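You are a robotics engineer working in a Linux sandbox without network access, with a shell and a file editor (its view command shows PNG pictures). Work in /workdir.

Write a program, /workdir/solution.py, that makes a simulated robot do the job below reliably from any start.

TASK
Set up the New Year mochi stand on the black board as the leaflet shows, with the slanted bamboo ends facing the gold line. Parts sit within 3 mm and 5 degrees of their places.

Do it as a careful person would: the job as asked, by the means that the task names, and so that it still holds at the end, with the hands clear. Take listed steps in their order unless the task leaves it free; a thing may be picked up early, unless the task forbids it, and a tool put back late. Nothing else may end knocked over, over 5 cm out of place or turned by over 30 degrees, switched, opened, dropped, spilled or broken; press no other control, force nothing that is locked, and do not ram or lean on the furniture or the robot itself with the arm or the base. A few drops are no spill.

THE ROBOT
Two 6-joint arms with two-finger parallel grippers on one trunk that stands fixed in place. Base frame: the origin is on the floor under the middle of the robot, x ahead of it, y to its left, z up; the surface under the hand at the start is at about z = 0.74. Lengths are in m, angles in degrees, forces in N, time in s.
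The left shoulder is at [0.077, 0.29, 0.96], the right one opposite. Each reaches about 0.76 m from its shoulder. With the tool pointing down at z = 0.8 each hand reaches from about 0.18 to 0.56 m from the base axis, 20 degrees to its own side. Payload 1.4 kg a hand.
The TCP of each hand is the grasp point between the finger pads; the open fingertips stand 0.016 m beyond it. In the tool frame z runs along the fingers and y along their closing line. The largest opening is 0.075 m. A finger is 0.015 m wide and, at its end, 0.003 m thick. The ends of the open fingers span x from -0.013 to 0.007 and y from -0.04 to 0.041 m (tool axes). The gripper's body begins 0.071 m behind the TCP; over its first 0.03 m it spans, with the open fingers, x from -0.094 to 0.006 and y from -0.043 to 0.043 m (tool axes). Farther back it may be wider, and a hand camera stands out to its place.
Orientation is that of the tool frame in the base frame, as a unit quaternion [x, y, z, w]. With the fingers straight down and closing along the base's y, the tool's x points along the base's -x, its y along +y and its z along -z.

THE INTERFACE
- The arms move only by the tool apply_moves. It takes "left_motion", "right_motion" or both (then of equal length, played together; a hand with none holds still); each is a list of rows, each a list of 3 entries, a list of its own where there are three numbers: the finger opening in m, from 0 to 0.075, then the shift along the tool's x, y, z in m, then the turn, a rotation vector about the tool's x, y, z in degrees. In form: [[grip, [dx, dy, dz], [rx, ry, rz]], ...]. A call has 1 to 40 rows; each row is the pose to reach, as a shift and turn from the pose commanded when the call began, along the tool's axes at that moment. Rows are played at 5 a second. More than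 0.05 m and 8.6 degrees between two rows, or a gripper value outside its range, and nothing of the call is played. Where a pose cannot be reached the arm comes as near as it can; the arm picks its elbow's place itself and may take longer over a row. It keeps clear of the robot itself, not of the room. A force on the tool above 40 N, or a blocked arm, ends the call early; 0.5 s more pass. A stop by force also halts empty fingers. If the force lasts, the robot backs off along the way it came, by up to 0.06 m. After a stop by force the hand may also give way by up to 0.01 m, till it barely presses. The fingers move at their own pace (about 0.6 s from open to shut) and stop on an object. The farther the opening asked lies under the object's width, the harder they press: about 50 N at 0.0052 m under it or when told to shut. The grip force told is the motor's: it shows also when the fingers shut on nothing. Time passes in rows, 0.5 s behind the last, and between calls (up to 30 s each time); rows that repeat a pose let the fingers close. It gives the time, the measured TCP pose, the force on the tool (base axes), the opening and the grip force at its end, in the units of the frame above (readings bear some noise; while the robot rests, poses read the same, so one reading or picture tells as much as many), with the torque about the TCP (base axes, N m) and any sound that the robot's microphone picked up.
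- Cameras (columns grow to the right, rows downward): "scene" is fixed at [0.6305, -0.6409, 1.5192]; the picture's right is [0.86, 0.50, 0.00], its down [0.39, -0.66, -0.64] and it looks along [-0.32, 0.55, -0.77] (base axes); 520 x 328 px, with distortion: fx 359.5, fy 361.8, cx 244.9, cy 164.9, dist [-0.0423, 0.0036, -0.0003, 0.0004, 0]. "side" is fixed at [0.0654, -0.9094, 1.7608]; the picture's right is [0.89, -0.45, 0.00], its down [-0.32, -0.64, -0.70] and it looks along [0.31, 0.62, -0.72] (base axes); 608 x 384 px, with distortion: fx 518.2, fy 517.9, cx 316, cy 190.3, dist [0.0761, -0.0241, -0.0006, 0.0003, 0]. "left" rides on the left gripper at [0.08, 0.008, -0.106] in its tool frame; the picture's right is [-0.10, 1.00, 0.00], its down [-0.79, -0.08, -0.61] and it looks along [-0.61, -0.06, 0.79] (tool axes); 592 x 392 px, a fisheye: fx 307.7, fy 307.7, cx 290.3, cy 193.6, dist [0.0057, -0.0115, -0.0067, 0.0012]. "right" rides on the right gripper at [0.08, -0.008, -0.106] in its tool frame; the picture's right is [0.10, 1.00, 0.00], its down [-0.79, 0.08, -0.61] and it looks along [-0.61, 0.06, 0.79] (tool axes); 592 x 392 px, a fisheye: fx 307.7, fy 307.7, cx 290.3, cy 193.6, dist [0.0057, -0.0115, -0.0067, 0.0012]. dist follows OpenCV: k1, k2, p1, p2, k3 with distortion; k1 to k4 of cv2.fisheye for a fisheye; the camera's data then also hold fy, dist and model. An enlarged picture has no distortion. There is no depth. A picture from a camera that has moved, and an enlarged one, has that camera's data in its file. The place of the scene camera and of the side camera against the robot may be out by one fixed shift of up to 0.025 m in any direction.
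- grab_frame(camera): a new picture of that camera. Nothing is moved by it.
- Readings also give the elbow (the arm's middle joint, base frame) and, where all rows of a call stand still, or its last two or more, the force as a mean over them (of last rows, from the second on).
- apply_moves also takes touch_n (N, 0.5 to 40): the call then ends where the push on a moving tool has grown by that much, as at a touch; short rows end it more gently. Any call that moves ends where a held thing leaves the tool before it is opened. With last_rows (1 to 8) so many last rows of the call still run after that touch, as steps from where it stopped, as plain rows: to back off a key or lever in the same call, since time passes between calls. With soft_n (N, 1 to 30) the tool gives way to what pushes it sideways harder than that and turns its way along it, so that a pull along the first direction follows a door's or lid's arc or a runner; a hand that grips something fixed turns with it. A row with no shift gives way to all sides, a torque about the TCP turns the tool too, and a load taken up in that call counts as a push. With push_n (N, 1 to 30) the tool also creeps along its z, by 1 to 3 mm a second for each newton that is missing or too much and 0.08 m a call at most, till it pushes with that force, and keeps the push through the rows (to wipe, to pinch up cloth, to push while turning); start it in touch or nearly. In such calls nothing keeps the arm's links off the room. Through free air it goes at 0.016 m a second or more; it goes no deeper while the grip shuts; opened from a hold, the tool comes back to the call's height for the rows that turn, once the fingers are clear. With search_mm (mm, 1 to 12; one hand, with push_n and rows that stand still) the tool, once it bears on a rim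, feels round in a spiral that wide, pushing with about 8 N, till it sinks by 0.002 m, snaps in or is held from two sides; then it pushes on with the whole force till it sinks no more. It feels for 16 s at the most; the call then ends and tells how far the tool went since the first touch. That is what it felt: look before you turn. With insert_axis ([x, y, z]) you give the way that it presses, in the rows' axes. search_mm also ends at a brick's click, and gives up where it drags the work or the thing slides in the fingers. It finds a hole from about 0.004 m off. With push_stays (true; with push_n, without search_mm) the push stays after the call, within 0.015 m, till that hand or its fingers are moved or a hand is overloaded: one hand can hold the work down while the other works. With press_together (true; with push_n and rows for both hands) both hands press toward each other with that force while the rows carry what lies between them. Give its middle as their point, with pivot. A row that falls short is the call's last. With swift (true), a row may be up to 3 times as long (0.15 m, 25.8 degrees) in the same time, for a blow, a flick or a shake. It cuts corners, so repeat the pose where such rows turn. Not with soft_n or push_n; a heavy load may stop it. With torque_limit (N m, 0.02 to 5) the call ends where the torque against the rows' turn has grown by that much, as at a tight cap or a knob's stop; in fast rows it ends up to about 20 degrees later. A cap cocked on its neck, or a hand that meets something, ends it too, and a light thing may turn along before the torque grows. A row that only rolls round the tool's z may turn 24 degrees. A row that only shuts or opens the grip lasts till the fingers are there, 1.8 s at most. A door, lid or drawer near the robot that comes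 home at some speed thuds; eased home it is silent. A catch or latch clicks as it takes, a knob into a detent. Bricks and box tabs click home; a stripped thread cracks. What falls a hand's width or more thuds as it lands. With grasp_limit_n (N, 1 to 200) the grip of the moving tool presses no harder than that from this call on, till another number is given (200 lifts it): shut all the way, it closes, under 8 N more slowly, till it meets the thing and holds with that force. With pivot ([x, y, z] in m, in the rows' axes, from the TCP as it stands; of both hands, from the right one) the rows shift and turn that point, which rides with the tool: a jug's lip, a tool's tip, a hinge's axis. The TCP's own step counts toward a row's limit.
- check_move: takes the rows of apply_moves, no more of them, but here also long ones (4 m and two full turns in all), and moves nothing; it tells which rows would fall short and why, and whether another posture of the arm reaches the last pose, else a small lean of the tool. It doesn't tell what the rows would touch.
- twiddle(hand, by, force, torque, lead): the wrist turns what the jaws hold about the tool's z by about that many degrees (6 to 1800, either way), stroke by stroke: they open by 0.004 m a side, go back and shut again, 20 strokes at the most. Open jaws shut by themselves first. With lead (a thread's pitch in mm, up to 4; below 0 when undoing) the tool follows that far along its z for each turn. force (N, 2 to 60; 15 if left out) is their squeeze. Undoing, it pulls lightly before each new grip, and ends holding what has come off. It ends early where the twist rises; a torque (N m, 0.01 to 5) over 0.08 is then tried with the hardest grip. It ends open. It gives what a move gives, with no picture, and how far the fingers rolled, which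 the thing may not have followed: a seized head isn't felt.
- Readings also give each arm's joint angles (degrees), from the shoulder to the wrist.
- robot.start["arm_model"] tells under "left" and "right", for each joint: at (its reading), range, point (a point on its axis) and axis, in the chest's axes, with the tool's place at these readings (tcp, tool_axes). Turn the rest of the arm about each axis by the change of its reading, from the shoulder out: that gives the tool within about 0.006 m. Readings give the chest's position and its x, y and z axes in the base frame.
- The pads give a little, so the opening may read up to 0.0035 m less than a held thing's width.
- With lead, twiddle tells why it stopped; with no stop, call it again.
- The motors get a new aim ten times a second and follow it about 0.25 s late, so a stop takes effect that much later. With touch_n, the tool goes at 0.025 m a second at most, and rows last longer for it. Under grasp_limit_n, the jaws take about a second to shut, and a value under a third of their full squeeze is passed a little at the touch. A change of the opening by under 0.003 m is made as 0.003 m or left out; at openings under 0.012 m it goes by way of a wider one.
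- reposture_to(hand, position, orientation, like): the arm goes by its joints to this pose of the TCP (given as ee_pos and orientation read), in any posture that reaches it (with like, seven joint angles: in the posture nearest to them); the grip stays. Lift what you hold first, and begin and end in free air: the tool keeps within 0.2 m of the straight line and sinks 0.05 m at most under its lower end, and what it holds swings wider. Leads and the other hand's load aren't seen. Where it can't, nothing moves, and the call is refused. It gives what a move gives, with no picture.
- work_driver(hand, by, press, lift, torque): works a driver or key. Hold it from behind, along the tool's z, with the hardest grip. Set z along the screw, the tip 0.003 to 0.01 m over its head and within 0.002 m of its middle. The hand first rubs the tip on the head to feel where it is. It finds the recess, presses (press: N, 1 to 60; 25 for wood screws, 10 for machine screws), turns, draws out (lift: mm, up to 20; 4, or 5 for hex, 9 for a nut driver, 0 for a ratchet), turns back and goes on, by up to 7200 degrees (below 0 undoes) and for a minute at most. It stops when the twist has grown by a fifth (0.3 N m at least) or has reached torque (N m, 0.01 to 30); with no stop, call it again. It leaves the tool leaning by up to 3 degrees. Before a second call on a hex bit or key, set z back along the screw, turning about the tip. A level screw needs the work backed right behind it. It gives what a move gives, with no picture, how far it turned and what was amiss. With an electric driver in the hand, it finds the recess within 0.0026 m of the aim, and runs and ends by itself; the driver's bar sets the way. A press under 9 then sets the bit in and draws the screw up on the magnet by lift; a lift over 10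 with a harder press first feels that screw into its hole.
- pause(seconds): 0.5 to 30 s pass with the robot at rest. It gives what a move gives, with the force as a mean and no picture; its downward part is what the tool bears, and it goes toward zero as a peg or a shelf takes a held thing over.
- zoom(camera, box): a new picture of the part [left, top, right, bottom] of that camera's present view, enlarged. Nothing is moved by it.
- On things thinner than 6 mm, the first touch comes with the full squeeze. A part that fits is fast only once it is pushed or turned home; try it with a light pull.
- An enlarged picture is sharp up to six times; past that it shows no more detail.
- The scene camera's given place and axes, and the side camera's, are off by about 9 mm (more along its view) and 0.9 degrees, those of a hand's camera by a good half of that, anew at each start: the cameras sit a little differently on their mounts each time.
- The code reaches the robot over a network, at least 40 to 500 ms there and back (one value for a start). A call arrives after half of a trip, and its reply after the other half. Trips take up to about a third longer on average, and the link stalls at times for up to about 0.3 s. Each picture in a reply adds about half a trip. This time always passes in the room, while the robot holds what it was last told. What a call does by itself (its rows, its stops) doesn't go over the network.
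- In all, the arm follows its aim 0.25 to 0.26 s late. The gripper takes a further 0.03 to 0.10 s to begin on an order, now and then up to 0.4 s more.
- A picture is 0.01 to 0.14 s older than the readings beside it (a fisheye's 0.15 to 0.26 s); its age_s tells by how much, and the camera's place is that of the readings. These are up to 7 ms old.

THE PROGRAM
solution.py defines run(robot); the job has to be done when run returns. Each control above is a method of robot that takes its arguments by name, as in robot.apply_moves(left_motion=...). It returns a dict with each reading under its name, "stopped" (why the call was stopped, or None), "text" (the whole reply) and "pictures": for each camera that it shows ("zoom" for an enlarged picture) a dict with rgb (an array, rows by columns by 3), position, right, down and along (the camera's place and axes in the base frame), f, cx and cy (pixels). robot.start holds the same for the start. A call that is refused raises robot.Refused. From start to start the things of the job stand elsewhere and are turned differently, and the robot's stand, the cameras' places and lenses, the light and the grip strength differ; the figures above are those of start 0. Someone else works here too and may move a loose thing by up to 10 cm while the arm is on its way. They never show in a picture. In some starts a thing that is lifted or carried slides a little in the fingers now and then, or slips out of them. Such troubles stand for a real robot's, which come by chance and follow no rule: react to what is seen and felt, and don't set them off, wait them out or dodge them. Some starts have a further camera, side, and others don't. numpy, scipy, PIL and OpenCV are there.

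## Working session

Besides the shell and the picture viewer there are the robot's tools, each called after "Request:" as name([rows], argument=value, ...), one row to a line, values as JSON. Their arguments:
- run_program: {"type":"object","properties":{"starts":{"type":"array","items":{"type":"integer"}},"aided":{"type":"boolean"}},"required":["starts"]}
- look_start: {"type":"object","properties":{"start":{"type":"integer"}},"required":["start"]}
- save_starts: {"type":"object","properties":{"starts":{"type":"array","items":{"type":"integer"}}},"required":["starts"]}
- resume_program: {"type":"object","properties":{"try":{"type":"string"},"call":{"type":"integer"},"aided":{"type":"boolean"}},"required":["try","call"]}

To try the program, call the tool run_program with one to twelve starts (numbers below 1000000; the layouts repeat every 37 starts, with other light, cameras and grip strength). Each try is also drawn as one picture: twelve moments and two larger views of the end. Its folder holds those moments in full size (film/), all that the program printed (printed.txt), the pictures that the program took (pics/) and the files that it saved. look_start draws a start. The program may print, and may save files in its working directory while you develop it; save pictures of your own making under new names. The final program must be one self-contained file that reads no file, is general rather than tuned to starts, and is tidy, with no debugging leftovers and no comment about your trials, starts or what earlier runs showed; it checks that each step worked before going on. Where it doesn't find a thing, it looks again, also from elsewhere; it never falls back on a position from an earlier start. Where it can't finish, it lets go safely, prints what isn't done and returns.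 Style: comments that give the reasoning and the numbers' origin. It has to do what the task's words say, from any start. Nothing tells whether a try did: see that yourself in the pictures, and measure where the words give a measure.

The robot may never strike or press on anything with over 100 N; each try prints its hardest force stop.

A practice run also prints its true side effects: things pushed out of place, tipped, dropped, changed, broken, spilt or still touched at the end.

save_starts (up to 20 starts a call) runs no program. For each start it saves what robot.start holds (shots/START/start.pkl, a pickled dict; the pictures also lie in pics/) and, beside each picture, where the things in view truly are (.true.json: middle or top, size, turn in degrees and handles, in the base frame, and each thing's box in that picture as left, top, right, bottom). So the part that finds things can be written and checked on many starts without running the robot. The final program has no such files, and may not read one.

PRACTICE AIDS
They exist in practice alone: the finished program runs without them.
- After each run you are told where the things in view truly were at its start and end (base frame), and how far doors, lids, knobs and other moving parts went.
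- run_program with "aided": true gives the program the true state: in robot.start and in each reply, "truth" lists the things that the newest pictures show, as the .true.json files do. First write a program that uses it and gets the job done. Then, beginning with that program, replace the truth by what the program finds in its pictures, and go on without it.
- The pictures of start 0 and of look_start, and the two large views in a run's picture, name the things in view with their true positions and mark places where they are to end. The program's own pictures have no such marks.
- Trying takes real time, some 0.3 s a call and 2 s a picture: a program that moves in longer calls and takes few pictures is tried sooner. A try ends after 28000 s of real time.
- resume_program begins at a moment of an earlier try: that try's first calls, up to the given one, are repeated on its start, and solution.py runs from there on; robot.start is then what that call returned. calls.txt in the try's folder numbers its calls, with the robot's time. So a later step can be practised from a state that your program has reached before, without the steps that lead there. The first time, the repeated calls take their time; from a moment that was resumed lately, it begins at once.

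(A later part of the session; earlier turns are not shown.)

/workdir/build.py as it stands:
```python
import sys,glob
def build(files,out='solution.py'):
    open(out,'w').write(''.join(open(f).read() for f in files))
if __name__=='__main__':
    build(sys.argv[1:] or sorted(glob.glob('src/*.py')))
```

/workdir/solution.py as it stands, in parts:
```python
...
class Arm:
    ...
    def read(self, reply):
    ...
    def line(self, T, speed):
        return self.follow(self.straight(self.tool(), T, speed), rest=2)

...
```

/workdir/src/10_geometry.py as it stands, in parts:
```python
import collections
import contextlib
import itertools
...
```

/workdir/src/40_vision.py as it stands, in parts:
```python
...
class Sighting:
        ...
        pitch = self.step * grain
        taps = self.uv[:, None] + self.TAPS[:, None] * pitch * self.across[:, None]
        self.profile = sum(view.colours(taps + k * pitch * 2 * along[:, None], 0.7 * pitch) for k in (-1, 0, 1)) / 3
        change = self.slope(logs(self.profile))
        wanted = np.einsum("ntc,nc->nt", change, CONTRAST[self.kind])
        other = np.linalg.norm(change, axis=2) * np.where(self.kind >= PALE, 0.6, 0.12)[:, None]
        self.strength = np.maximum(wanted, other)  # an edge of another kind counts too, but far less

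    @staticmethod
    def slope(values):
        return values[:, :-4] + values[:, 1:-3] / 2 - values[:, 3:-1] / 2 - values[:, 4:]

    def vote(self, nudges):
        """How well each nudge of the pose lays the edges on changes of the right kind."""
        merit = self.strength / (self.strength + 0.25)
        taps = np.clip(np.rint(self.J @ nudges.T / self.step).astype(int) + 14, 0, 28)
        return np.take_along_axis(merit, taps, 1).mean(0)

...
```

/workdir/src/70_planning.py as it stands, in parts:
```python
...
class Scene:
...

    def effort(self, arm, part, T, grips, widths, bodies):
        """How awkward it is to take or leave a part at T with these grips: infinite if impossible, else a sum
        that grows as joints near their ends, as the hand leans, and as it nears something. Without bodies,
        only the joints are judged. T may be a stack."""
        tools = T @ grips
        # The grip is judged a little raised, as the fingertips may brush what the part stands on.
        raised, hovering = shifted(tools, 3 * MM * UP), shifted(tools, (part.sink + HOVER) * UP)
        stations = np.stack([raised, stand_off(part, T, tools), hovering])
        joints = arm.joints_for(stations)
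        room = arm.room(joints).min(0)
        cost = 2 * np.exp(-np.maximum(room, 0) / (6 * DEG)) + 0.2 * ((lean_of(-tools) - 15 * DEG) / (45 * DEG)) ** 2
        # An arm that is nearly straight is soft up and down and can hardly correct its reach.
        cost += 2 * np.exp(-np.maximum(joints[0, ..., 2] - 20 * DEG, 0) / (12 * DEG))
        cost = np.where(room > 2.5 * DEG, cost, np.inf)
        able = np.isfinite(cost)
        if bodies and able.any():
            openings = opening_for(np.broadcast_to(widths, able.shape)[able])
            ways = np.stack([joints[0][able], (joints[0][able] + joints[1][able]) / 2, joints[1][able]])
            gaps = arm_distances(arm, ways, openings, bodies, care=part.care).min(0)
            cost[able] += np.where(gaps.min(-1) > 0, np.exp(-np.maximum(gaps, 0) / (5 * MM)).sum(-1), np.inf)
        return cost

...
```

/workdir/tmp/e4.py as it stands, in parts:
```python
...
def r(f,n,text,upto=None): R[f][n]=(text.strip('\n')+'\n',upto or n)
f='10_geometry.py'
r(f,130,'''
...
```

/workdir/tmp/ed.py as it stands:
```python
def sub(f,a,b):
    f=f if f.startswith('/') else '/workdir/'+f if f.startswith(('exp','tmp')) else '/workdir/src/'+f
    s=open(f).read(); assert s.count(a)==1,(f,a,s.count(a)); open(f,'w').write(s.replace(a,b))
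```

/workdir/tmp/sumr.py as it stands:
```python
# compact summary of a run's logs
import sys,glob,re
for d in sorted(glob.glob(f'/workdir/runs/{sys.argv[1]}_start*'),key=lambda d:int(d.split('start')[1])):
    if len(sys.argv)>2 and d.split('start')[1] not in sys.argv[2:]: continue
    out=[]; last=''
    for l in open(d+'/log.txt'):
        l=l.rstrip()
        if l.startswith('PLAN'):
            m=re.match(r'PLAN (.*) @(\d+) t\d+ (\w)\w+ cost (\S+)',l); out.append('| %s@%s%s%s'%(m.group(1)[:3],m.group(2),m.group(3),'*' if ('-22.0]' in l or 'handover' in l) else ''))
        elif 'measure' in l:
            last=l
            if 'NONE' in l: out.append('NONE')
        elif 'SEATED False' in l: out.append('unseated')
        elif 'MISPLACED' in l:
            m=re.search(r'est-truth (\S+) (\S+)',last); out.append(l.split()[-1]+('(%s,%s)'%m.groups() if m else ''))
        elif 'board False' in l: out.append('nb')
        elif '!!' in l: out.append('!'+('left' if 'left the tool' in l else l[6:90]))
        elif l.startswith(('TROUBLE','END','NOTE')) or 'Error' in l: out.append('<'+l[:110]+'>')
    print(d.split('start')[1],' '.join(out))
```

```bash
cd /workdir; export PYTHONPATH=$PYTHONPATH:/workdir/tmp; cat > tmp/e5.py <<'EOF'
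from ed import sub
sub('10_geometry.py','import collections\n','''"""Sets up the New Year mochi stand on the black board.

The order is the leaflet's: the pedestal over the red block, the dish on it, the large mochi, the small mochi, the
orange, the fan in its slot, and a bamboo posy in each gold ring with the cut ends toward the gold line.

The arms' readings are off by millimetres and degrees, more than the job allows, so all is measured in the hand
cameras, by fitting the edges of known shapes to the pictures. The board is the reference: views of it calibrate both
arms, and a held part is measured against it just before it is lowered. Each part is measured again once it is let go,
and is put anew if it is off. A part that has been moved, or has slipped out of the fingers, is looked for.

Lengths are in m and angles in radians, unless a line says otherwise. A pose is a 4 x 4 matrix in the base frame.
"""
import collections
''')
EOF
python3 tmp/e5.py; python3 build.py; cat > tmp/unused.py <<'EOF'
import ast,collections,re
src=open('/workdir/solution.py').read(); t=ast.parse(src)
words=collections.Counter(re.findall(r'[A-Za-z_][A-Za-z_0-9]*',src))
uses=collections.Counter()
for n in ast.walk(t):
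    if isinstance(n,ast.Name) and isinstance(n.ctx,ast.Load): uses[n.id]+=1
    if isinstance(n,ast.Attribute) and isinstance(n.ctx,ast.Load): uses[n.attr]+=1
for n in ast.walk(t):
    if isinstance(n,(ast.FunctionDef,ast.ClassDef)) and not uses[n.name] and not n.name.startswith('__'): print('unused def',n.name)
    if isinstance(n,ast.Name) and isinstance(n.ctx,ast.Store) and not uses[n.id] and n.id!='_': print('unused name',n.id,n.lineno)
    if isinstance(n,ast.Attribute) and isinstance(n.ctx,ast.Store) and not uses[n.attr]: print('unused attr',n.attr,n.lineno)
    if isinstance(n,ast.FunctionDef):
        loc={m.id for m in ast.walk(n) if isinstance(m,ast.Name) and isinstance(m.ctx,ast.Load)}
        for a in n.args.args:
            if a.arg not in loc: print('unused arg',n.name,a.arg)
        for m in ast.walk(n):
            if isinstance(m,ast.Name) and isinstance(m.ctx,ast.Store) and m.id not in loc and m.id!='_': print('unused local',n.name,m.id)
EOF
python3 tmp/unused.py; diff -r bak/src_ctx15b/70_planning.py src/70_planning.py | grep '^>' ; wc solution.py; cat tmp/sim.py | head -50; grep -n -i "start \|trial\|run [0-9]\|layout\|tried\|earlier" solution.py | cut -c1-160
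```

```text
unused def run
unused arg effort self
>     links = [Solid(np.vstack([r * ball + points[i], r * ball + points[i + 1]])) for i, r in enumerate(radii, 1)]
>             shifts = np.array([up * UP + b * back
>                                for up in (0.03, 0.06, 0.1, 0.15, 0.21) for b in (0, 0.04, 0.09, 0.16)])
>                 hidden = np.any([solid.hides(apply(inv(B), eye), apply(inv(B), points), 0)
>                                  for B, solids in screens for solid in solids], 0)
>         raised, hovering = shifted(tools, 3 * MM * UP), shifted(tools, (part.sink + HOVER) * UP)
>         stations = np.stack([raised, stand_off(part, T, tools), hovering])
>         cost += 2 * np.exp(-np.maximum(joints[0, ..., 2] - 20 * DEG, 0) / (12 * DEG))
>         cost = np.where(room > 2.5 * DEG, cost, np.inf)
>         return all(np.linalg.norm((other.pose - T)[:3, 3]) > 0.03
>                    for other in self.things([part]) if other.name == part.name)
>         if 0 < n < 5 and self.parts[n - 1].done:
>             return (self.parts[n - 1].pose - self.board.pose)[:3, 3] * (1, 1, 0)
>         return np.zeros(3)
>         shifts, turns = np.linalg.norm(misses.reshape(-1, 2, 3), axis=2).T
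>         return np.maximum(shifts / (3 * MM), turns / (5 * DEG)).min()
>         """Whether a part is on or over the board. The fan's slot is near the edge, and the fan comes from beyond."""
>         """Of the fan it is chiefly the leaf that shows. Where a fit has the foot at the depth of the slot but
>         over a millimetre beside it, the lean is what is wrong: this pose keeps the leaf and puts the foot right."""
>         from_above = (tilts > 0) & (tilts < (115 if part is self.fan else 55))  # once the part stands
>         leans = np.where(from_above, lean_of(-part.pose @ part.grips), np.inf)
>         return np.array([move.cost + self.effort(move.arm, part, spots, move.grip, move.width, bodies)
>                          for move in moves])
>         spots = np.array([standing(x, y, z, yaw * DEG)
>                           for x in np.arange(0.36, 0.49, 0.04) for y in np.arange(-0.24, 0.25, 0.06)
>         hub = pose(p=FAN_HUB * MM)
>         spots = np.vstack([spots @ hub @ pose(turn(1, lean * DEG)) @ inv(hub) for lean in leans])
>         pairs = [(giver._replace(cost=giver.cost + 1 + 4 * np.exp(-gap / (5 * MM))), taker)
>                  for giver, taker, gap in pairs if gap > 2 * MM]
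>                 giving_arm = arm_bodies(giver.arm, joints[0], giver.width)
>                 links = distances(link_points(taker.arm, joints[1]), LINK_RADIUS, giving_arm)
  2241  15654 119732 solution.py
# the whole job with perfect arms and eyes: tests plans and ways
from q4 import *
def dry(n,jit=0,seed=0,prep=None):
    job=Job(Stub(load_start(n))); sc=job.scene; fill(sc,layout(n)); out=[]; rng=np.random.default_rng(seed)
    if sc.leaflet.pose is None: sc.leaflet.pose=standing(sc.board.pose[0,3]+.25,sc.board.pose[1,3]+(.07 if n in(16,18) else -.03),.74)
    if sc.holder.pose is None: job.note(sc.fan,sc.fan.pose)
    if jit:
        for p in rng.choice(sc.parts,jit,replace=False):
            if p is sc.fan: continue
            for _ in range(50):
                a=rng.uniform(0,7); T=shifted(p.pose,rng.uniform(.03,.1)*np.array([np.cos(a),np.sin(a),0]))@standing(0,0,0,rng.uniform(-.5,.5))
                if distances(apply(T,p.points),0,sc.bodies([p]))[1:].min()>.015 and .3<T[0,3]<.69: p.pose=T; break
    if prep: out.append(prep(job,rng))
    lim={('fore','fore'):150,('fore','wrist'):135,('fore','roll'):125,('wrist','wrist'):118,('roll','wrist'):112,('fing','fore'):58,('fore','palm'):65,('fing','upper'):135,('palm','upper'):135,('cam','upper'):110,('fing','wrist'):52,('palm','wrist'):45,('cam','fore'):50,('cam','wrist'):30}
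    tt=[0]
    def mk(a):
        a.errors=np.zeros(30)
        def follow(path,rest=0):
            if a.room(np.asarray(path)).min() < -3 * DEG: raise Trouble('reach')
            o=a.other; tt[0]+=.2*(len(path)+rest)+.5
            if not near(o.tool(),lookout(o,*PARK),30,30):
                for q in np.asarray(path)[::-3]:
                    P=pairs(*((q,o.q,a.grip,o.grip) if a is job.arms[0] else (o.q,q,o.grip,a.grip)))
                    bad=[(k,round(P[k]/MM)) for k in lim if P[k]<lim[k]*MM]
                    if bad: out.append('GUARD%s'%bad); break
            a.q=a.aim=np.array(path[-1]); a.width=a.grip if a.load is None else a.width
        def set_grip(o,rows=2,**k):
            a.grip=o; a.width=max(o,getattr(job,"w",0)) if (o==0 or job.closing) else o; a.squeeze=3 if a.width>o else 0
        a.relax=lambda:None; job.closing=False; a.follow=follow; a.set_grip=set_grip; a.astray=False; a.q=a.aim=a.joints_for(lookout(a,*PARK))
    for a in job.arms: mk(a)
    job.survey=lambda:None
    job.eyes.whole=job.eyes.see_board=lambda *a:None; job.eyes.measure=lambda p,*a:p.pose
    r0=job.recover
    def recover(t): out.append('TROUBLE %s'%t); r0(t)
    job.recover=recover
    def look(arms,part,*a,**k):
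        sc.things(); return part.pose
    job.look=look
    g0=job.grasp
    def grasp(part,move): job.w=move.width-(5 if 'mochi' in part.name else 1)*MM; job.closing=True; g0(part,move); job.closing=False
    job.grasp=grasp; job.seated=lambda *a:True
    p0=sc.plan
    def plan(p,*a,**k):
        m=p0(p,*a,**k); out.append('%s%s%s %.1f'%(p.name[:3],'H' if m.taker else '*' if m.goal[2,3]<.7405 else '',m.arm.side[0],m.cost)); return m
    sc.plan=plan
    w0=sc.way
    def way(a,g):
        r=w0(a,g)
        if r is not None and r[1]<TRAVEL_SPEED: out.append('tight')
        return r
465:        start = self.tool()
474:        """Stops pressing, so that the hand doesn't start forward and drag its load as the fingers open."""
678:TRIALS = np.random.default_rng(0).normal(size=(1500, 6)) * np.linspace(0, 1.3, 1500)[:, None] ** 0.3
694:            nudges = TRIALS @ reach.T
1213:        start = arm.joints()
1600:        patch may not stand out there, a grid round the place where it was last, and its own places, are tried too."""
1909:        """A mochi gives by 2 mm for each newton. Told to shut, the fingers may run 6 mm past their limit and dent it,
1941:        """A fan that leans jams in its slot and would lift the board, so it is stood up and tried with a short pull."""
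```

```bash
cd /workdir; export PYTHONPATH=$PYTHONPATH:/workdir/tmp; sed -i 's/TRIALS/RANDOM_NUDGES/g' src/40_vision.py; python3 - <<'EOF'
import sys; sys.path.insert(0,'tmp')
from ed import sub
sub('70_planning.py','    def effort(self, arm, part,','    @staticmethod\n    def effort(arm, part,')
EOF
python3 build.py; (timeout 500 python3 tmp/sim.py 0 3 6 9 2>&1 | cut -c1-260) & (timeout 500 python3 tmp/sim.py 12 14 17 18 2>&1 | cut -c1-260); wait; python3 build.py src/*.py exp/hook.py
```

```text
12 0 21s/293s pedl 0.2 | disl 0.1 | larr 0.8 | smal 0.6 | oral 0.7 | fanHr 3.0 | face 0.36 | fanl 0.4 | face 0.82 | posl 1.0 | pos*r 1.7 | posl 0.5 OK
14 0 20s/249s pedr 0.2 | disl 0.1 | larr 1.5 | smar 0.5 | orar 0.5 | fanr 0.4 | face 0.82 | pos*l 1.7 | posl 0.5 | posr 2.3 OK
17 0 18s/256s pedl 0.2 | disl 0.1 | larr 0.8 | smar 0.6 | orar 0.8 | fanHr 2.9 | face 0.79 | fanl 0.4 | tight | face 0.90 | posr 1.0 | tight | posl 0.6 OK
18 0 16s/253s pedl 0.2 | disl 0.2 | larr 0.8 | smal 0.6 | oral 0.7 | fanr 0.6 | face 0.90 | posl 0.6 | pos*r 1.9 | posr 0.5 OK
0 0 17s/216s pedl 0.3 | disr 0.1 | larr 0.7 | smar 0.5 | orar 0.8 | fanr 0.3 | face 0.76 | posl 1.3 | posr 0.5 OK
3 0 17s/214s pedl 0.2 | disl 0.1 | larr 0.7 | smar 0.6 | orar 0.6 | fanr 0.3 | face 0.82 | posl 0.5 | posr 1.1 OK
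6 0 21s/267s pedl 2.2 | disl 0.1 | larr 0.8 | smar 0.6 | orar 0.6 | fanHr 3.0 | face 0.24 | fanl 0.4 | face 0.82 | pos*r 1.8 | posr 0.6 | posl 0.7 OK
9 0 24s/245s pedl 0.2 | disl 0.1 | larr 0.8 | smar 0.5 | orar 0.5 | fanr 0.5 | face 0.90 | posr 0.5 | pos*r 1.8 | posl 0.5 OK
```

Request:
run_program(starts=[223,224,226,227,229,230,232,233], aided=true)

```text
start 223: the program ran to its end; ended at 1059 s after 499 calls; force stops 0; side effects: none; picture: runs/042_start223/film.png
truly, at the start (base frame, m): wooden pedestal middle [0.379, 0.03, 0.764], turned 28.0 degrees; offering dish middle [0.535, 0.331, 0.753], turned 95.0 degrees; large round mochi middle [0.506, -0.322, 0.751], turned -127.0 degrees; small round mochi middle [0.472, -0.138, 0.749], turned -167.0 degrees; little orange middle [0.35, 0.127, 0.752], turned 64.0 degrees; paper fan middle [0.583, -0.207, 0.827], turned -90.0 degrees; bamboo posy middle [0.408, 0.388, 0.791], turned 28.0 degrees; bamboo posy middle [0.377, -0.094, 0.791], turned -167.0 degrees; teacup lid middle [0.37, -0.59, 0.755], turned 90.0 degrees; blue teacup middle [0.34, -0.7, 0.773], turned 90.0 degrees; lacquer board middle [0.508, 0.055, 0.756], turned -90.0 degrees; wooden saucer middle [0.47, -0.68, 0.748], turned 90.0 degrees; stone holder middle [0.584, -0.207, 0.757], turned -90.0 degrees
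truly, at the end (base frame, m): wooden pedestal middle [0.502, 0.055, 0.786], turned 1.0 degrees; offering dish middle [0.502, 0.055, 0.815], turned 1.0 degrees; large round mochi middle [0.503, 0.054, 0.825], turned -127.0 degrees; small round mochi middle [0.5, 0.053, 0.846], turned -166.0 degrees; little orange middle [0.499, 0.054, 0.868], turned -92.0 degrees; paper fan middle [0.567, 0.055, 0.825], turned -88.0 degrees; bamboo posy middle [0.502, 0.154, 0.806], turned -88.0 degrees; bamboo posy middle [0.501, -0.043, 0.806], turned -92.0 degrees; teacup lid middle [0.37, -0.59, 0.755], turned 90.0 degrees; blue teacup middle [0.34, -0.7, 0.773], turned 90.0 degrees; thumb nut middle [0.402, 0.685, 0.749], turned 90.0 degrees; wooden pusher middle [0.492, 0.665, 0.768], turned 90.0 degrees; thumb nut middle [0.402, 0.765, 0.749], turned 90.0 degrees; wooden saucer middle [0.47, -0.68, 0.748], turned 90.0 degrees; wooden pusher middle [0.492, 0.75, 0.768], turned 90.0 degrees
The mochi stand is set up.

start 224: the program ran to its end; ended at 470 s after 257 calls; force stops 0; side effects: none; picture: runs/042_start224/film.png
truly, at the start (base frame, m): wooden pedestal middle [0.414, 0.216, 0.764], turned 93.0 degrees; offering dish middle [0.543, 0.242, 0.753], turned 86.0 degrees; large round mochi middle [0.354, -0.107, 0.751], turned -61.0 degrees; small round mochi middle [0.388, -0.354, 0.749], turned 46.0 degrees; little orange middle [0.363, 0.053, 0.752], turned -117.0 degrees; paper fan middle [0.526, -0.325, 0.827], turned -96.0 degrees; bamboo posy middle [0.5, 0.365, 0.791], turned 110.0 degrees; bamboo posy middle [0.467, -0.446, 0.791], turned 104.0 degrees; lacquer board middle [0.508, -0.045, 0.756], turned -90.0 degrees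; thumb nut middle [0.402, 0.585, 0.749], turned 90.0 degrees; wooden pusher middle [0.492, 0.565, 0.768], turned 90.0 degrees; stone holder middle [0.528, -0.325, 0.757], turned -96.0 degrees
truly, at the end (base frame, m): wooden pedestal middle [0.502, -0.045, 0.786], turned 90.0 degrees; offering dish middle [0.501, -0.044, 0.815], turned 0.0 degrees; large round mochi middle [0.503, -0.046, 0.825], turned -150.0 degrees; small round mochi middle [0.504, -0.044, 0.846], turned 155.0 degrees; little orange middle [0.502, -0.045, 0.868], turned -89.0 degrees; paper fan middle [0.568, -0.045, 0.825], turned -89.0 degrees; bamboo posy middle [0.503, 0.054, 0.806], turned -89.0 degrees; bamboo posy middle [0.501, -0.142, 0.806], turned -90.0 degrees; thumb nut middle [0.402, 0.585, 0.749], turned 90.0 degrees; thumb nut middle [0.402, 0.665, 0.749], turned 90.0 degrees; teacup lid middle [0.37, -0.69, 0.755], turned 90.0 degrees; wooden pusher middle [0.492, 0.565, 0.768], turned 90.0 degrees; wooden pusher middle [0.492, 0.65, 0.768], turned 90.0 degrees; blue teacup middle [0.34, -0.8, 0.773], turned 90.0 degrees; wooden pusher middle [0.572, 0.615, 0.768], turned 90.0 degrees; wooden saucer middle [0.47, -0.78, 0.748], turned 90.0 degrees
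The mochi stand is set up.

start 226: the program ran to its end; ended at 1075 s after 581 calls; force stops 0; side effects: ny large broken; picture: runs/042_start226/film.png
truly, at the start (base frame, m): wooden pedestal middle [0.339, 0.121, 0.764], turned 131.0 degrees; offering dish middle [0.563, 0.184, 0.753], turned 42.0 degrees; large round mochi middle [0.378, -0.321, 0.751], turned -11.0 degrees; small round mochi middle [0.317, -0.033, 0.749], turned -17.0 degrees; little orange middle [0.487, -0.447, 0.752], turned -113.0 degrees; paper fan middle [0.486, -0.358, 0.827], turned -55.0 degrees; bamboo posy middle [0.436, 0.199, 0.791], turned 154.0 degrees; bamboo posy middle [0.36, -0.456, 0.791], turned -20.0 degrees; thumb nut middle [0.352, 0.535, 0.749], turned 90.0 degrees; wooden pusher middle [0.442, 0.515, 0.768], turned 90.0 degrees; thumb nut middle [0.352, 0.615, 0.749], turned 90.0 degrees; wooden pusher middle [0.442, 0.6, 0.768], turned 90.0 degrees; lacquer board middle [0.458, -0.095, 0.756], turned -90.0 degrees; stone holder middle [0.487, -0.357, 0.757], turned -55.0 degrees; wooden pusher middle [0.522, 0.565, 0.768], turned 90.0 degrees; mochi stand leaflet middle [0.717, -0.127, 0.873], turned -95.0 degrees
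truly, at the end (base frame, m): wooden pedestal middle [0.452, -0.095, 0.786], turned 90.0 degrees; offering dish middle [0.451, -0.095, 0.815], turned 0.0 degrees; large round mochi middle [0.452, -0.096, 0.825], turned -84.0 degrees; small round mochi middle [0.452, -0.095, 0.846], turned -72.0 degrees; little orange middle [0.452, -0.095, 0.868], turned -94.0 degrees; paper fan middle [0.518, -0.095, 0.825], turned -91.0 degrees; bamboo posy middle [0.452, 0.003, 0.806], turned -88.0 degrees; bamboo posy middle [0.451, -0.193, 0.806], turned -90.0 degrees; thumb nut middle [0.352, 0.535, 0.749], turned 90.0 degrees; thumb nut middle [0.352, 0.615, 0.749], turned 90.0 degrees; wooden pusher middle [0.442, 0.515, 0.768], turned 90.0 degrees; teacup lid middle [0.32, -0.74, 0.755], turned 90.0 degrees; wooden pusher middle [0.442, 0.6, 0.768], turned 90.0 degrees; stone holder middle [0.487, -0.356, 0.757], turned -55.0 degrees; wooden pusher middle [0.522, 0.565, 0.768], turned 90.0 degrees; blue teacup middle [0.29, -0.85, 0.773], turned 90.0 degrees
The mochi stand is set up.

start 227: the program ran to its end; ended at 742 s after 453 calls; force stops 0; side effects: none; picture: runs/042_start227/film.png
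truly, at the start (base frame, m): wooden pedestal middle [0.417, 0.002, 0.764], turned 52.0 degrees; offering dish middle [0.597, 0.229, 0.753], turned 51.0 degrees; large round mochi middle [0.454, -0.361, 0.751], turned 30.0 degrees; small round mochi middle [0.562, -0.477, 0.749], turned -130.0 degrees; little orange middle [0.459, -0.281, 0.752], turned 52.0 degrees; paper fan middle [0.696, -0.369, 0.827], turned -104.0 degrees; bamboo posy middle [0.482, 0.144, 0.791], turned -139.0 degrees; bamboo posy middle [0.598, -0.304, 0.791], turned 64.0 degrees; thumb nut middle [0.452, 0.535, 0.749], turned 90.0 degrees; wooden pusher middle [0.542, 0.515, 0.768], turned 90.0 degrees; thumb nut middle [0.452, 0.615, 0.749], turned 90.0 degrees; wooden pusher middle [0.542, 0.6, 0.768], turned 90.0 degrees; lacquer board middle [0.558, -0.095, 0.756], turned -90.0 degrees; wooden pusher middle [0.622, 0.565, 0.768], turned 90.0 degrees
truly, at the end (base frame, m): wooden pedestal middle [0.552, -0.095, 0.786], turned 0.0 degrees; offering dish middle [0.551, -0.094, 0.815], turned 90.0 degrees; large round mochi middle [0.553, -0.095, 0.825], turned -18.0 degrees; small round mochi middle [0.552, -0.093, 0.846], turned -4.0 degrees; little orange middle [0.552, -0.094, 0.868], turned -89.0 degrees; paper fan middle [0.617, -0.095, 0.825], turned -88.0 degrees; bamboo posy middle [0.552, -0.194, 0.806], turned -90.0 degrees; bamboo posy middle [0.551, 0.004, 0.806], turned -90.0 degrees; teacup lid middle [0.42, -0.74, 0.755], turned 90.0 degrees; blue teacup middle [0.39, -0.85, 0.773], turned 90.0 degrees
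The mochi stand is set up.

start 229: the program ran to its end; ended at 494 s after 285 calls; force stops 0; side effects: none; picture: runs/042_start229/film.png
truly, at the start (base frame, m): wooden pedestal middle [0.448, 0.345, 0.764], turned -73.0 degrees; offering dish middle [0.338, 0.34, 0.753], turned -81.0 degrees; large round mochi middle [0.412, -0.438, 0.751], turned 53.0 degrees; small round mochi middle [0.325, -0.284, 0.749], turned -18.0 degrees; little orange middle [0.338, -0.167, 0.752], turned 81.0 degrees; paper fan middle [0.547, -0.241, 0.827], turned -110.0 degrees; bamboo posy middle [0.316, 0.003, 0.791], turned 118.0 degrees; bamboo posy middle [0.342, -0.071, 0.791], turned -13.0 degrees; lacquer board middle [0.458, -0.045, 0.756], turned -90.0 degrees; stone holder middle [0.548, -0.241, 0.757], turned -110.0 degrees; mochi stand leaflet middle [0.673, 0.043, 0.873], turned -82.0 degrees
truly, at the end (base frame, m): wooden pedestal middle [0.452, -0.045, 0.786], turned 180.0 degrees; offering dish middle [0.451, -0.044, 0.815], turned 180.0 degrees; large round mochi middle [0.452, -0.045, 0.825], turned 32.0 degrees; small round mochi middle [0.45, -0.045, 0.846], turned 70.0 degrees; little orange middle [0.449, -0.045, 0.868], turned -93.0 degrees; paper fan middle [0.518, -0.045, 0.825], turned -90.0 degrees; bamboo posy middle [0.451, -0.143, 0.806], turned -90.0 degrees; bamboo posy middle [0.452, 0.053, 0.806], turned -91.0 degrees; thumb nut middle [0.352, 0.585, 0.749], turned 90.0 degrees; teacup lid middle [0.32, -0.69, 0.755], turned 90.0 degrees; thumb nut middle [0.352, 0.665, 0.749], turned 90.0 degrees; wooden pusher middle [0.442, 0.565, 0.768], turned 90.0 degrees; wooden pusher middle [0.442, 0.65, 0.768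], turned 90.0 degrees; blue teacup middle [0.29, -0.8, 0.773], turned 90.0 degrees; wooden pusher middle [0.522, 0.615, 0.768], turned 90.0 degrees; wooden saucer middle [0.42, -0.78, 0.748], turned 90.0 degrees
The mochi stand is set up.

start 230: the program ran to its end; ended at 539 s after 325 calls; force stops 0; side effects: none; picture: runs/042_start230/film.png
truly, at the start (base frame, m): wooden pedestal middle [0.319, 0.114, 0.764], turned -100.0 degrees; offering dish middle [0.408, 0.253, 0.753], turned -31.0 degrees; large round mochi middle [0.575, -0.459, 0.751], turned 112.0 degrees; small round mochi middle [0.353, -0.506, 0.749], turned -24.0 degrees; little orange middle [0.419, -0.272, 0.752], turned -72.0 degrees; paper fan middle [0.491, -0.342, 0.827], turned -108.0 degrees; bamboo posy middle [0.567, 0.289, 0.791], turned 54.0 degrees; bamboo posy middle [0.334, -0.288, 0.791], turned 126.0 degrees; lacquer board middle [0.458, -0.095, 0.756], turned -90.0 degrees; stone holder middle [0.493, -0.342, 0.757], turned -108.0 degrees; mochi stand leaflet middle [0.722, -0.059, 0.873], turned -92.0 degrees
truly, at the end (base frame, m): wooden pedestal middle [0.452, -0.095, 0.786], turned 180.0 degrees; offering dish middle [0.451, -0.094, 0.815], turned -90.0 degrees; large round mochi middle [0.452, -0.094, 0.825], turned 62.0 degrees; small round mochi middle [0.454, -0.093, 0.846], turned 96.0 degrees; little orange middle [0.452, -0.095, 0.868], turned -89.0 degrees; paper fan middle [0.518, -0.095, 0.825], turned -90.0 degrees; bamboo posy middle [0.452, 0.004, 0.806], turned -91.0 degrees; bamboo posy middle [0.451, -0.194, 0.806], turned -90.0 degrees; thumb nut middle [0.352, 0.535, 0.749], turned 90.0 degrees; thumb nut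 middle [0.352, 0.615, 0.749], turned 90.0 degrees; wooden pusher middle [0.442, 0.515, 0.768], turned 90.0 degrees; wooden pusher middle [0.442, 0.6, 0.768], turned 90.0 degrees; teacup lid middle [0.32, -0.74, 0.755], turned 90.0 degrees; wooden pusher middle [0.522, 0.565, 0.768], turned 90.0 degrees; stone holder middle [0.493, -0.342, 0.757], turned -108.0 degrees; blue teacup middle [0.29, -0.85, 0.773], turned 90.0 degrees
The mochi stand is set up.

start 232: the program ran to its end; ended at 636 s after 328 calls; force stops 0; side effects: none; picture: runs/042_start232/film.png
truly, at the start (base frame, m): wooden pedestal middle [0.385, 0.189, 0.764], turned -107.0 degrees; offering dish middle [0.506, 0.368, 0.753], turned -80.0 degrees; large round mochi middle [0.397, -0.375, 0.751], turned -114.0 degrees; small round mochi middle [0.294, -0.103, 0.749], turned 179.0 degrees; little orange middle [0.509, -0.293, 0.752], turned -86.0 degrees; paper fan middle [0.587, -0.32, 0.827], turned -114.0 degrees; bamboo posy middle [0.361, 0.274, 0.791], turned 72.0 degrees; bamboo posy middle [0.32, -0.208, 0.791], turned -25.0 degrees; lacquer board middle [0.458, -0.045, 0.756], turned -90.0 degrees; teacup lid middle [0.32, -0.69, 0.755], turned 90.0 degrees; blue teacup middle [0.29, -0.8, 0.773], turned 90.0 degrees; wooden saucer middle [0.42, -0.78, 0.748], turned 90.0 degrees
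truly, at the end (base frame, m): wooden pedestal middle [0.452, -0.045, 0.786], turned 0.0 degrees; offering dish middle [0.452, -0.046, 0.815], turned -90.0 degrees; large round mochi middle [0.451, -0.045, 0.825], turned -71.0 degrees; small round mochi middle [0.452, -0.045, 0.846], turned -163.0 degrees; little orange middle [0.452, -0.046, 0.868], turned -92.0 degrees; paper fan middle [0.52, -0.045, 0.825], turned -90.0 degrees; bamboo posy middle [0.451, 0.054, 0.806], turned -91.0 degrees; bamboo posy middle [0.452, -0.144, 0.806], turned -88.0 degrees; thumb nut middle [0.352, 0.585, 0.749], turned 90.0 degrees; thumb nut middle [0.352, 0.665, 0.749], turned 90.0 degrees; teacup lid middle [0.32, -0.69, 0.755], turned 90.0 degrees; wooden pusher middle [0.442, 0.565, 0.768], turned 90.0 degrees; wooden pusher middle [0.442, 0.65, 0.768], turned 90.0 degrees; blue teacup middle [0.29, -0.8, 0.773], turned 90.0 degrees; wooden pusher middle [0.522, 0.615, 0.768], turned 90.0 degrees; wooden saucer middle [0.42, -0.78, 0.748], turned 90.0 degrees
The mochi stand is set up.

start 233: the program ran to its end; ended at 605 s after 337 calls; force stops 0; side effects: none; picture: runs/042_start233/film.png
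truly, at the start (base frame, m): wooden pedestal middle [0.371, 0.409, 0.764], turned -151.0 degrees; offering dish middle [0.452, 0.243, 0.753], turned -99.0 degrees; large round mochi middle [0.449, -0.218, 0.751], turned -18.0 degrees; small round mochi middle [0.533, -0.242, 0.749], turned 176.0 degrees; little orange middle [0.475, -0.371, 0.752], turned -43.0 degrees; paper fan middle [0.637, -0.271, 0.827], turned -95.0 degrees; bamboo posy middle [0.369, 0.022, 0.791], turned -75.0 degrees; bamboo posy middle [0.546, -0.368, 0.791], turned 27.0 degrees; lacquer board middle [0.508, 0.005, 0.756], turned -90.0 degrees; teacup lid middle [0.37, -0.64, 0.755], turned 90.0 degrees; blue teacup middle [0.34, -0.75, 0.773], turned 90.0 degrees; mochi stand leaflet middle [0.709, 0.114, 0.873], turned -87.0 degrees; wooden saucer middle [0.47, -0.73, 0.748], turned 90.0 degrees
truly, at the end (base frame, m): wooden pedestal middle [0.502, 0.005, 0.786], turned 90.0 degrees; offering dish middle [0.502, 0.006, 0.815], turned -90.0 degrees; large round mochi middle [0.503, 0.006, 0.825], turned -36.0 degrees; small round mochi middle [0.501, 0.006, 0.846], turned -128.0 degrees; little orange middle [0.501, 0.005, 0.868], turned -91.0 degrees; paper fan middle [0.569, 0.005, 0.825], turned -89.0 degrees; bamboo posy middle [0.501, 0.103, 0.806], turned -90.0 degrees; bamboo posy middle [0.501, -0.093, 0.806], turned -90.0 degrees; teacup lid middle [0.37, -0.64, 0.755], turned 90.0 degrees; thumb nut middle [0.402, 0.635, 0.749], turned 90.0 degrees; blue teacup middle [0.34, -0.75, 0.773], turned 90.0 degrees; thumb nut middle [0.402, 0.715, 0.749], turned 90.0 degrees; wooden saucer middle [0.47, -0.73, 0.748], turned 90.0 degrees; wooden pusher middle [0.572, 0.665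, 0.768], turned 90.0 degrees
The mochi stand is set up.
```

```bash
cd /workdir; export PYTHONPATH=$PYTHONPATH:/workdir/tmp; python3 tmp/sumr.py 042 | sed 's/\( [0-9.]*([-0-9.,]*)\)\{8,\}/ .../g' | cut -c1-1000; cat tmp/i11.py
```

```text
223 | ped@20l 0.13(0.2,0.3) | dis@45l 0.43(0.7,1.1) | lar@65r 0.61(0.0,0.3) | sma@91r 0.72(0.0,0.4) | sma@113l 0.58(1.2,0.8) | ora@133l 0.77(1.5,0.8) | ora@153l 0.38(2.4,0.1) | fan@172r* | fan@199l 1.56(0.3,0.5) <NOTE steady> 1.15(0.1,-0.3) <NOTE steady> 0.97(0.4,-0.1) <NOTE steady> 0.26(-0.5,-0.3) | pos@314r | pos@327r 0.36(0.4,-0.9) | pos@343l ... | fan@396l 1.64(0.1,1.4) <NOTE steady> ... <END @499 t1059 cpu 79>
224 | ped@20l 0.06(0.1,0.1) | dis@43l 0.21(1.1,-0.4) | lar@67r 0.65(0.4,0.3) | sma@92r 0.60(-0.2,-1.2) | ora@113r 0.45(1.3,-0.5) | fan@131r* | fan@154l 0.21(1.6,0.5) | pos@175r 0.20(0.5,-0.7) | pos@203l ... <END @257 t470 cpu 46>
226 | ped@20r 0.20(-0.0,0.6) | dis@45l 0.15(0.9,0.4) | lar@71r 1.15(-1.1,-1.3) | lar@94r | lar@97r | lar@100r | lar@103r | lar@106r 0.82(-0.6,0.2) | lar@131r 1.14(0.3,0.3) | lar@164r 0.47(-1.0,0.3) | sma@183r 0.69(-0.1,0.9) | sma@205r 0.37(-0.7,0.0) | ora@227r 0.61(0.0,0.9) | fan@247r 1.63(0.6,0.9) <NOTE steady> 0.64(0.6,0.1) | pos@313l* | pos@333l 0.68(0.5,1.0) | pos@362l 0.40(-0.1,1.2) | pos@383r* | pos@404r ... <NOTE steady> 1.29(0.1,0.9) <NOTE steady> 0.96(0.6,0.4) | fan@519r ... <END @581 t1074 cpu 101>
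227 | ped@20r 0.07(0.2,-0.1) | dis@46l 0.40(0.4,-0.2) | lar@77r 0.29(-0.9,0.3) | sma@103r 0.68(-1.0,-0.2) | sma@128r 1.18(-0.4,-0.7) | sma@148r 0.73(-1.3,-0.1) | sma@167r 0.69(-0.7,-0.3) | sma@189r 0.62(-0.2,-0.2) | ora@207r 0.41(0.2,-0.3) <TROUBLE @238 t383 no grip takes the fan toward its place> | fan@238r* | pos@238r* | fan@255r* | fan@279l 1.32(0.2,0.3) <NOTE steady> 0.38(-0.4,0.1) | pos@353r 0.51(-0.5,-0.4) | pos@384r* | pos@401l <TROUBLE @415 t686 the posy has slid far in the fingers> | pos@416l ... <END @453 t742 cpu 70>
229 | ped@20l 0.13(0.2,-0.3) | dis@42l 0.32(1.4,-0.4) | lar@68r 0.34(-0.6,0.2) | sma@89r 0.71(0.8,0.3) | sma@111r 0.48(0.7,-0.5) | ora@130r 0.61(1.2,0.4) | fan@151r 0.54(0.5,0.6) | pos@189r 0.16(-0.0,0.2) | pos@218l* | pos@240r ... <END @285 t494 cpu 60>
230 | ped@20r 0.06(0.1,-0.1) | dis@42l 0.37(0.4,0.6) | lar@69r <TROUBLE @86 t159 the large mochi has slipped out of the fingers> | lar@89r 0.38(0.0,0.1) | sma@116r 0.98(-0.6,-0.3) | sma@137r 1.04(-0.6,-0.2) | sma@156r 0.97(-0.9,-1.2) | sma@178r 0.48(-1.1,-0.8) | ora@197r 0.36(0.3,1.0) | fan@220r 0.24(0.8,0.6) | pos@253r 0.43(0.1,0.1) | pos@276l ... <END @325 t539 cpu 61>
232 | ped@20l 0.20(0.2,0.6) | dis@41l 0.35(0.5,0.9) | lar@67r | lar@81r 0.96(-0.3,-0.5) | lar@96r 0.72(-0.7,0.8) | lar@123r 0.47(-1.1,0.8) | sma@145r 0.96(-0.4,0.5) | sma@165r 0.38(-1.1,0.4) | ora@184r 0.42(0.2,1.3) | fan@220r 0.31(-0.1,0.8) | pos@255r 0.39(-0.9,0.4) | pos@283l ... <END @328 t636 cpu 59>
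233 | ped@20l 0.12(0.3,-0.1) | dis@42l 0.41(0.4,-0.2) | lar@68r 0.30(-1.1,-0.1) | sma@94r 1.05(-0.4,-0.2) | sma@114l 0.53(0.5,-0.4) | ora@135r 1.00(0.2,0.4) | ora@159l 0.70(0.2,-0.2) | ora@177l 0.37(0.6,0.4) | fan@194r* | fan@217l 0.42(0.4,0.7) | pos@243r* | pos@264r 0.51(-0.4,-0.6) | pos@289l ... <END @337 t604 cpu 60>
import pickle,sys,re,glob
import numpy as np
for d in sys.argv[1:]:
    V,st=pickle.load(open(d+'/views.pkl','rb')); B=None; last={}; out=[]
    plans={int(m.group(2)):m.group(1)[:3]+m.group(3)[0] for m in re.finditer(r'PLAN ([\w ]+) @(\d+) t\d+ (\w+)',open(d+'/log.txt').read())}
    for v in V:
        for k in sorted(plans):
            if k<v['n']: out.append('|'+plans.pop(k))
        if v['pic']['rgb'].shape[0]!=392: continue
        for t in v['truth'] or []:
            if t['name']=='lacquer board': B=np.array(t['centre'][:2])-(.006,0)
        for t in v['truth'] or []:
            k={'large round mochi':('L',.825),'small round mochi':('S',.846),'little orange':('O',.868)}.get(t['name'])
            if k and B is not None and abs(t['centre'][2]-k[1])<.0011:
                o=tuple(np.rint((np.array(t['centre'][:2])-B)*1e3).astype(int))
                if max(map(abs,o))<12 and last.get(k[0])!=o: last[k[0]]=o; out.append('%s%d,%d'%(k[0],*o))
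    s=' '.join(out); s=s[s.find('|lar'):]; s=re.sub(r'( \|(fan|pos)\w)+',' |..',s); print(d[5:].replace('_start',':'),s)
```

```bash
cd /workdir; export PYTHONPATH=$PYTHONPATH:/workdir/tmp; python3 tmp/i11.py runs/042_start223 runs/042_start229 runs/042_start230 | cut -c1-1500; grep -v "board True" runs/042_start226/log.txt | sed -n '/PLAN large/,/PLAN small/p' | cut -c1-170 | head -70
```

```text
042:223 |larr L1,-1 |smar S0,0 |smal S-2,-1 |oral S-2,-2 O-2,-3 |oral O-3,-1 |..
042:229 |larr L0,0 |smar S-2,-2 |smar S-2,0 |orar O-3,0 |..
042:230 |larr |larr L0,1 |smar S-1,-1 |smar S2,3 |smar S0,4 |smar S2,2 |orar O0,0 |..
PLAN large mochi @71 t146 right cost 1.0 20/35  > 19/59 goal [-0.0, 0.0, 52.0] 
  measure large mochi @75 t161 q0.95 n137 [-2.2 -1.0 4.7 | 0.1 -0.1 0.0] est-truth -0.7 -0.1 z1.7 yaw 0.0 lean 0.1/0
  approach @76 t166 [0.3 0.7 0.5 | -0.0 -0.2 0.1]
  measure large mochi @78 t166 q0.97 n137 [-0.2 -0.8 0.0 | -0.1 -0.0 -0.0] est-truth -0.9 -0.9 z1.8 yaw 0.0 lean 0.2/0
  grip @79 t169 62.0 -> 62.3 mm 0.0 N
   !! stopped 80 stopped in row 8 (right hand): the held thing left the tool; the commanded pose is now the measured one
  grip @80 t172 50.0 -> 50.2 mm 1.3 N
  grip @81 t173 45.2 -> 50.2 mm 0.2 N
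  await @81 t173 50.2 mm 0.2 N
  measure large mochi @85 t180 q0.95 n96 [2.2 0.6 -1.6 | -0.5 -1.7 0.0] est-truth 2.3 1.1 z-0.9 yaw 0.0 lean 1.0/1
  measure large mochi @88 t183 q0.92 n96 [2.2 0.7 -1.7 | -0.7 -1.8 0.0] est-truth 2.8 1.2 z-0.4 yaw 0.0 lean 0.2/2
  approach @89 t188 [-0.9 -0.7 -1.7 | -0.1 0.3 0.1]
  nudge [-0.5 -0.6 -1.5 | -0.0 0.2 0.1]
  SEATED [-0.5 -0.6 1.5 | -0.0 0.2 0.1]
  grip @91 t191 71.0 -> 71.4 mm 0.0 N
  measure large mochi @94 t193 q0.73 n100 [-1.4 -1.3 -0.1 | 4.9 -3.0 0.0] est-truth -1.1 -1.3 z0.4 yaw 0.0 lean 5.8/0
  MISPLACED large mochi 1.15
PLAN large mochi @94 t193 right cost 1.0 25/68  > 19/59 goal [-0.0, 0.0, 52.0] 
  measure large mochi @97 t200 q0.91 n121 [1.1 0.2 -0.0 | -8.2 0.1 -0.4] est-truth -0.0 0.7 z0.4 yaw 0.0 lean 4.4/0
PLAN large mochi @97 t200 right cost 0.9 5/25  > 10/46 goal [-0.0, 0.0, 52.0] 
  measure large mochi @100 t208 q0.88 n121 [-1.5 -0.9 0.0 | -4.9 9.6 -0.8] est-truth 0.4 0.7 z0.4 yaw 0.0 lean 10.7/0
PLAN large mochi @100 t208 right cost 0.8 9/45  > 19/60 goal [-0.0, 0.0, 52.0] 
  measure large mochi @103 t216 q0.66 n137 [1.7 1.0 0.1 | -4.3 -7.1 1.6] est-truth 0.6 2.6 z0.5 yaw 0.0 lean 12.6/0
PLAN large mochi @103 t216 right cost 0.8 7/41  > 19/60 goal [-0.0, 0.0, 52.0] 
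  measure large mochi @106 t222 q0.89 n139 [-0.8 -1.0 0.0 | 8.2 2.6 -0.5] est-truth 0.4 -0.0 z0.5 yaw 0.0 lean 4.8/0
PLAN large mochi @106 t222 right cost 0.8 15/50  > 19/60 goal [-0.0, 0.0, 52.0] 
  measure large mochi @109 t228 q0.76 n137 [0.3 0.4 0.0 | 0.8 -2.7 0.2] est-truth 0.2 0.2 z0.5 yaw 0.0 lean 3.6/0
  approach @110 t234 [-0.3 -0.4 -0.4 | -0.1 -0.1 -0.0]
  measure large mochi @112 t234 q0.88 n137 [0.3 0.9 0.0 | 0.4 -0.1 0.0] est-truth 0.4 1.0 z0.5 yaw 0.0 lean 3.3/0
  grip @113 t236 62.0 -> 61.2 mm 0.1 N
  grip @114 t240 50.0 -> 51.7 mm 1.9 N
  grip @115 t241 46.7 -> 51.7 mm 1.7 N
  await @115 t241 51.7 mm 1.7 N
  measure large mochi @119 t248 q0.92 n94 [2.0 0.8 -1.0 | -0.7 -0.8 0.0] est-truth 3.0 1.4 z0.9 yaw 0.0 lean 0.9/2
  measure large mochi @122 t251 q0.93 n94 [2.1 0.9 -1.0 | -0.6 -0.9 0.0] est-truth 2.9 1.2 z1.1 yaw 0.0 lean 0.4/3
  approach @123 t255 [-1.7 -0.7 -2.6 | -0.0 0.5 -0.0]
  nudge [-0.3 -0.6 -2.6 | 0.0 0.1 0.5]
  nudge [0.1 -0.5 -2.6 | 0.1 -0.0 -0.2]
  nudge [0.3 -0.5 -2.7 | 0.2 -0.1 -0.9]
  nudge [0.4 -0.7 -3.1 | 0.2 -0.1 -1.0]
  SEATED [0.4 -0.7 -0.1 | 0.2 -0.1 -1.0]
  grip @128 t264 71.0 -> 70.7 mm 0.0 N
  measure large mochi @131 t266 q0.88 n140 [-1.5 -2.4 -0.0 | -1.3 3.9 0.0] est-truth -0.6 0.2 z0.5 yaw 0.0 lean 4.1/0
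  MISPLACED large mochi 0.82
PLAN large mochi @131 t266 right cost 0.8 16/56  > 19/60 goal [-0.0, 0.0, 52.0] 
  measure large mochi @134 t272 q0.88 n137 [0.3 0.5 -0.0 | 2.2 3.5 -0.2] est-truth 0.5 0.2 z0.5 yaw 0.0 lean 7.4/0
  approach @135 t278 [-2.7 -1.2 -0.7 | -0.3 0.0 0.1]
  measure large mochi @137 t278 q0.88 n137 [0.4 -0.2 0.0 | 0.0 -1.5 -0.0] est-truth 0.5 0.1 z0.5 yaw 0.0 lean 5.9/0
  nudge [-2.6 -0.6 -0.8 | -0.3 1.5 0.1]
  nudge [-2.4 -0.6 -1.0 | -0.2 1.4 0.5]
  grip @140 t284 62.0 -> 61.6 mm 0.1 N
  grip @141 t287 50.0 -> 51.3 mm 1.1 N
  grip @142 t288 46.3 -> 51.3 mm 1.7 N
  await @142 t288 51.3 mm 1.7 N
  measure large mochi @146 t293 q0.95 n99 [2.8 0.6 -2.0 | -0.0 -2.4 0.0] est-truth 3.2 0.1 z1.3 yaw 0.0 lean 2.1/5
  measure large mochi @149 t297 q0.97 n100 [2.9 0.6 -2.3 | -0.1 -2.5 0.0] est-truth 3.3 0.3 z1.3 yaw 0.0 lean 0.2/4
  approach @150 t301 [-1.2 -1.0 -2.4 | -0.2 0.3 0.1]
  nudge [-1.0 -0.6 -2.2 | -0.0 0.3 -0.2]
  nudge [-1.0 -0.7 -2.5 | 0.1 0.4 -0.3]
  nudge [1.0 0.3 -2.6 | 0.3 -0.1 -0.3]
  nudge [1.7 0.3 -2.9 | 0.3 -0.2 1.0]
  measure large mochi @157 t310 q0.95 n99 [2.6 0.7 -2.0 | 0.1 -1.7 -0.0] est-truth 3.3 0.8 z0.2 yaw 0.0 lean 1.0/3
  approach @158 t315 [-1.1 0.4 -2.4 | 0.1 0.3 -0.1]
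  nudge [-0.6 -0.7 -1.6 | -0.3 0.2 0.8]
  nudge [-0.4 -0.2 -1.6 | -0.1 0.0 -0.7]
  SEATED [-0.4 -0.2 1.4 | -0.1 0.0 -0.7]
  grip @161 t319 71.0 -> 71.4 mm 0.0 N
  measure large mochi @164 t322 q0.84 n134 [-2.4 1.9 -0.1 | 3.8 4.2 0.0] est-truth 0.3 0.3 z0.4 yaw 0.0 lean 5.7/0
  MISPLACED large mochi 1.14
PLAN large mochi @164 t322 right cost 0.8 14/44  > 19/60 goal [-0.0, 0.0, 52.0] 
```

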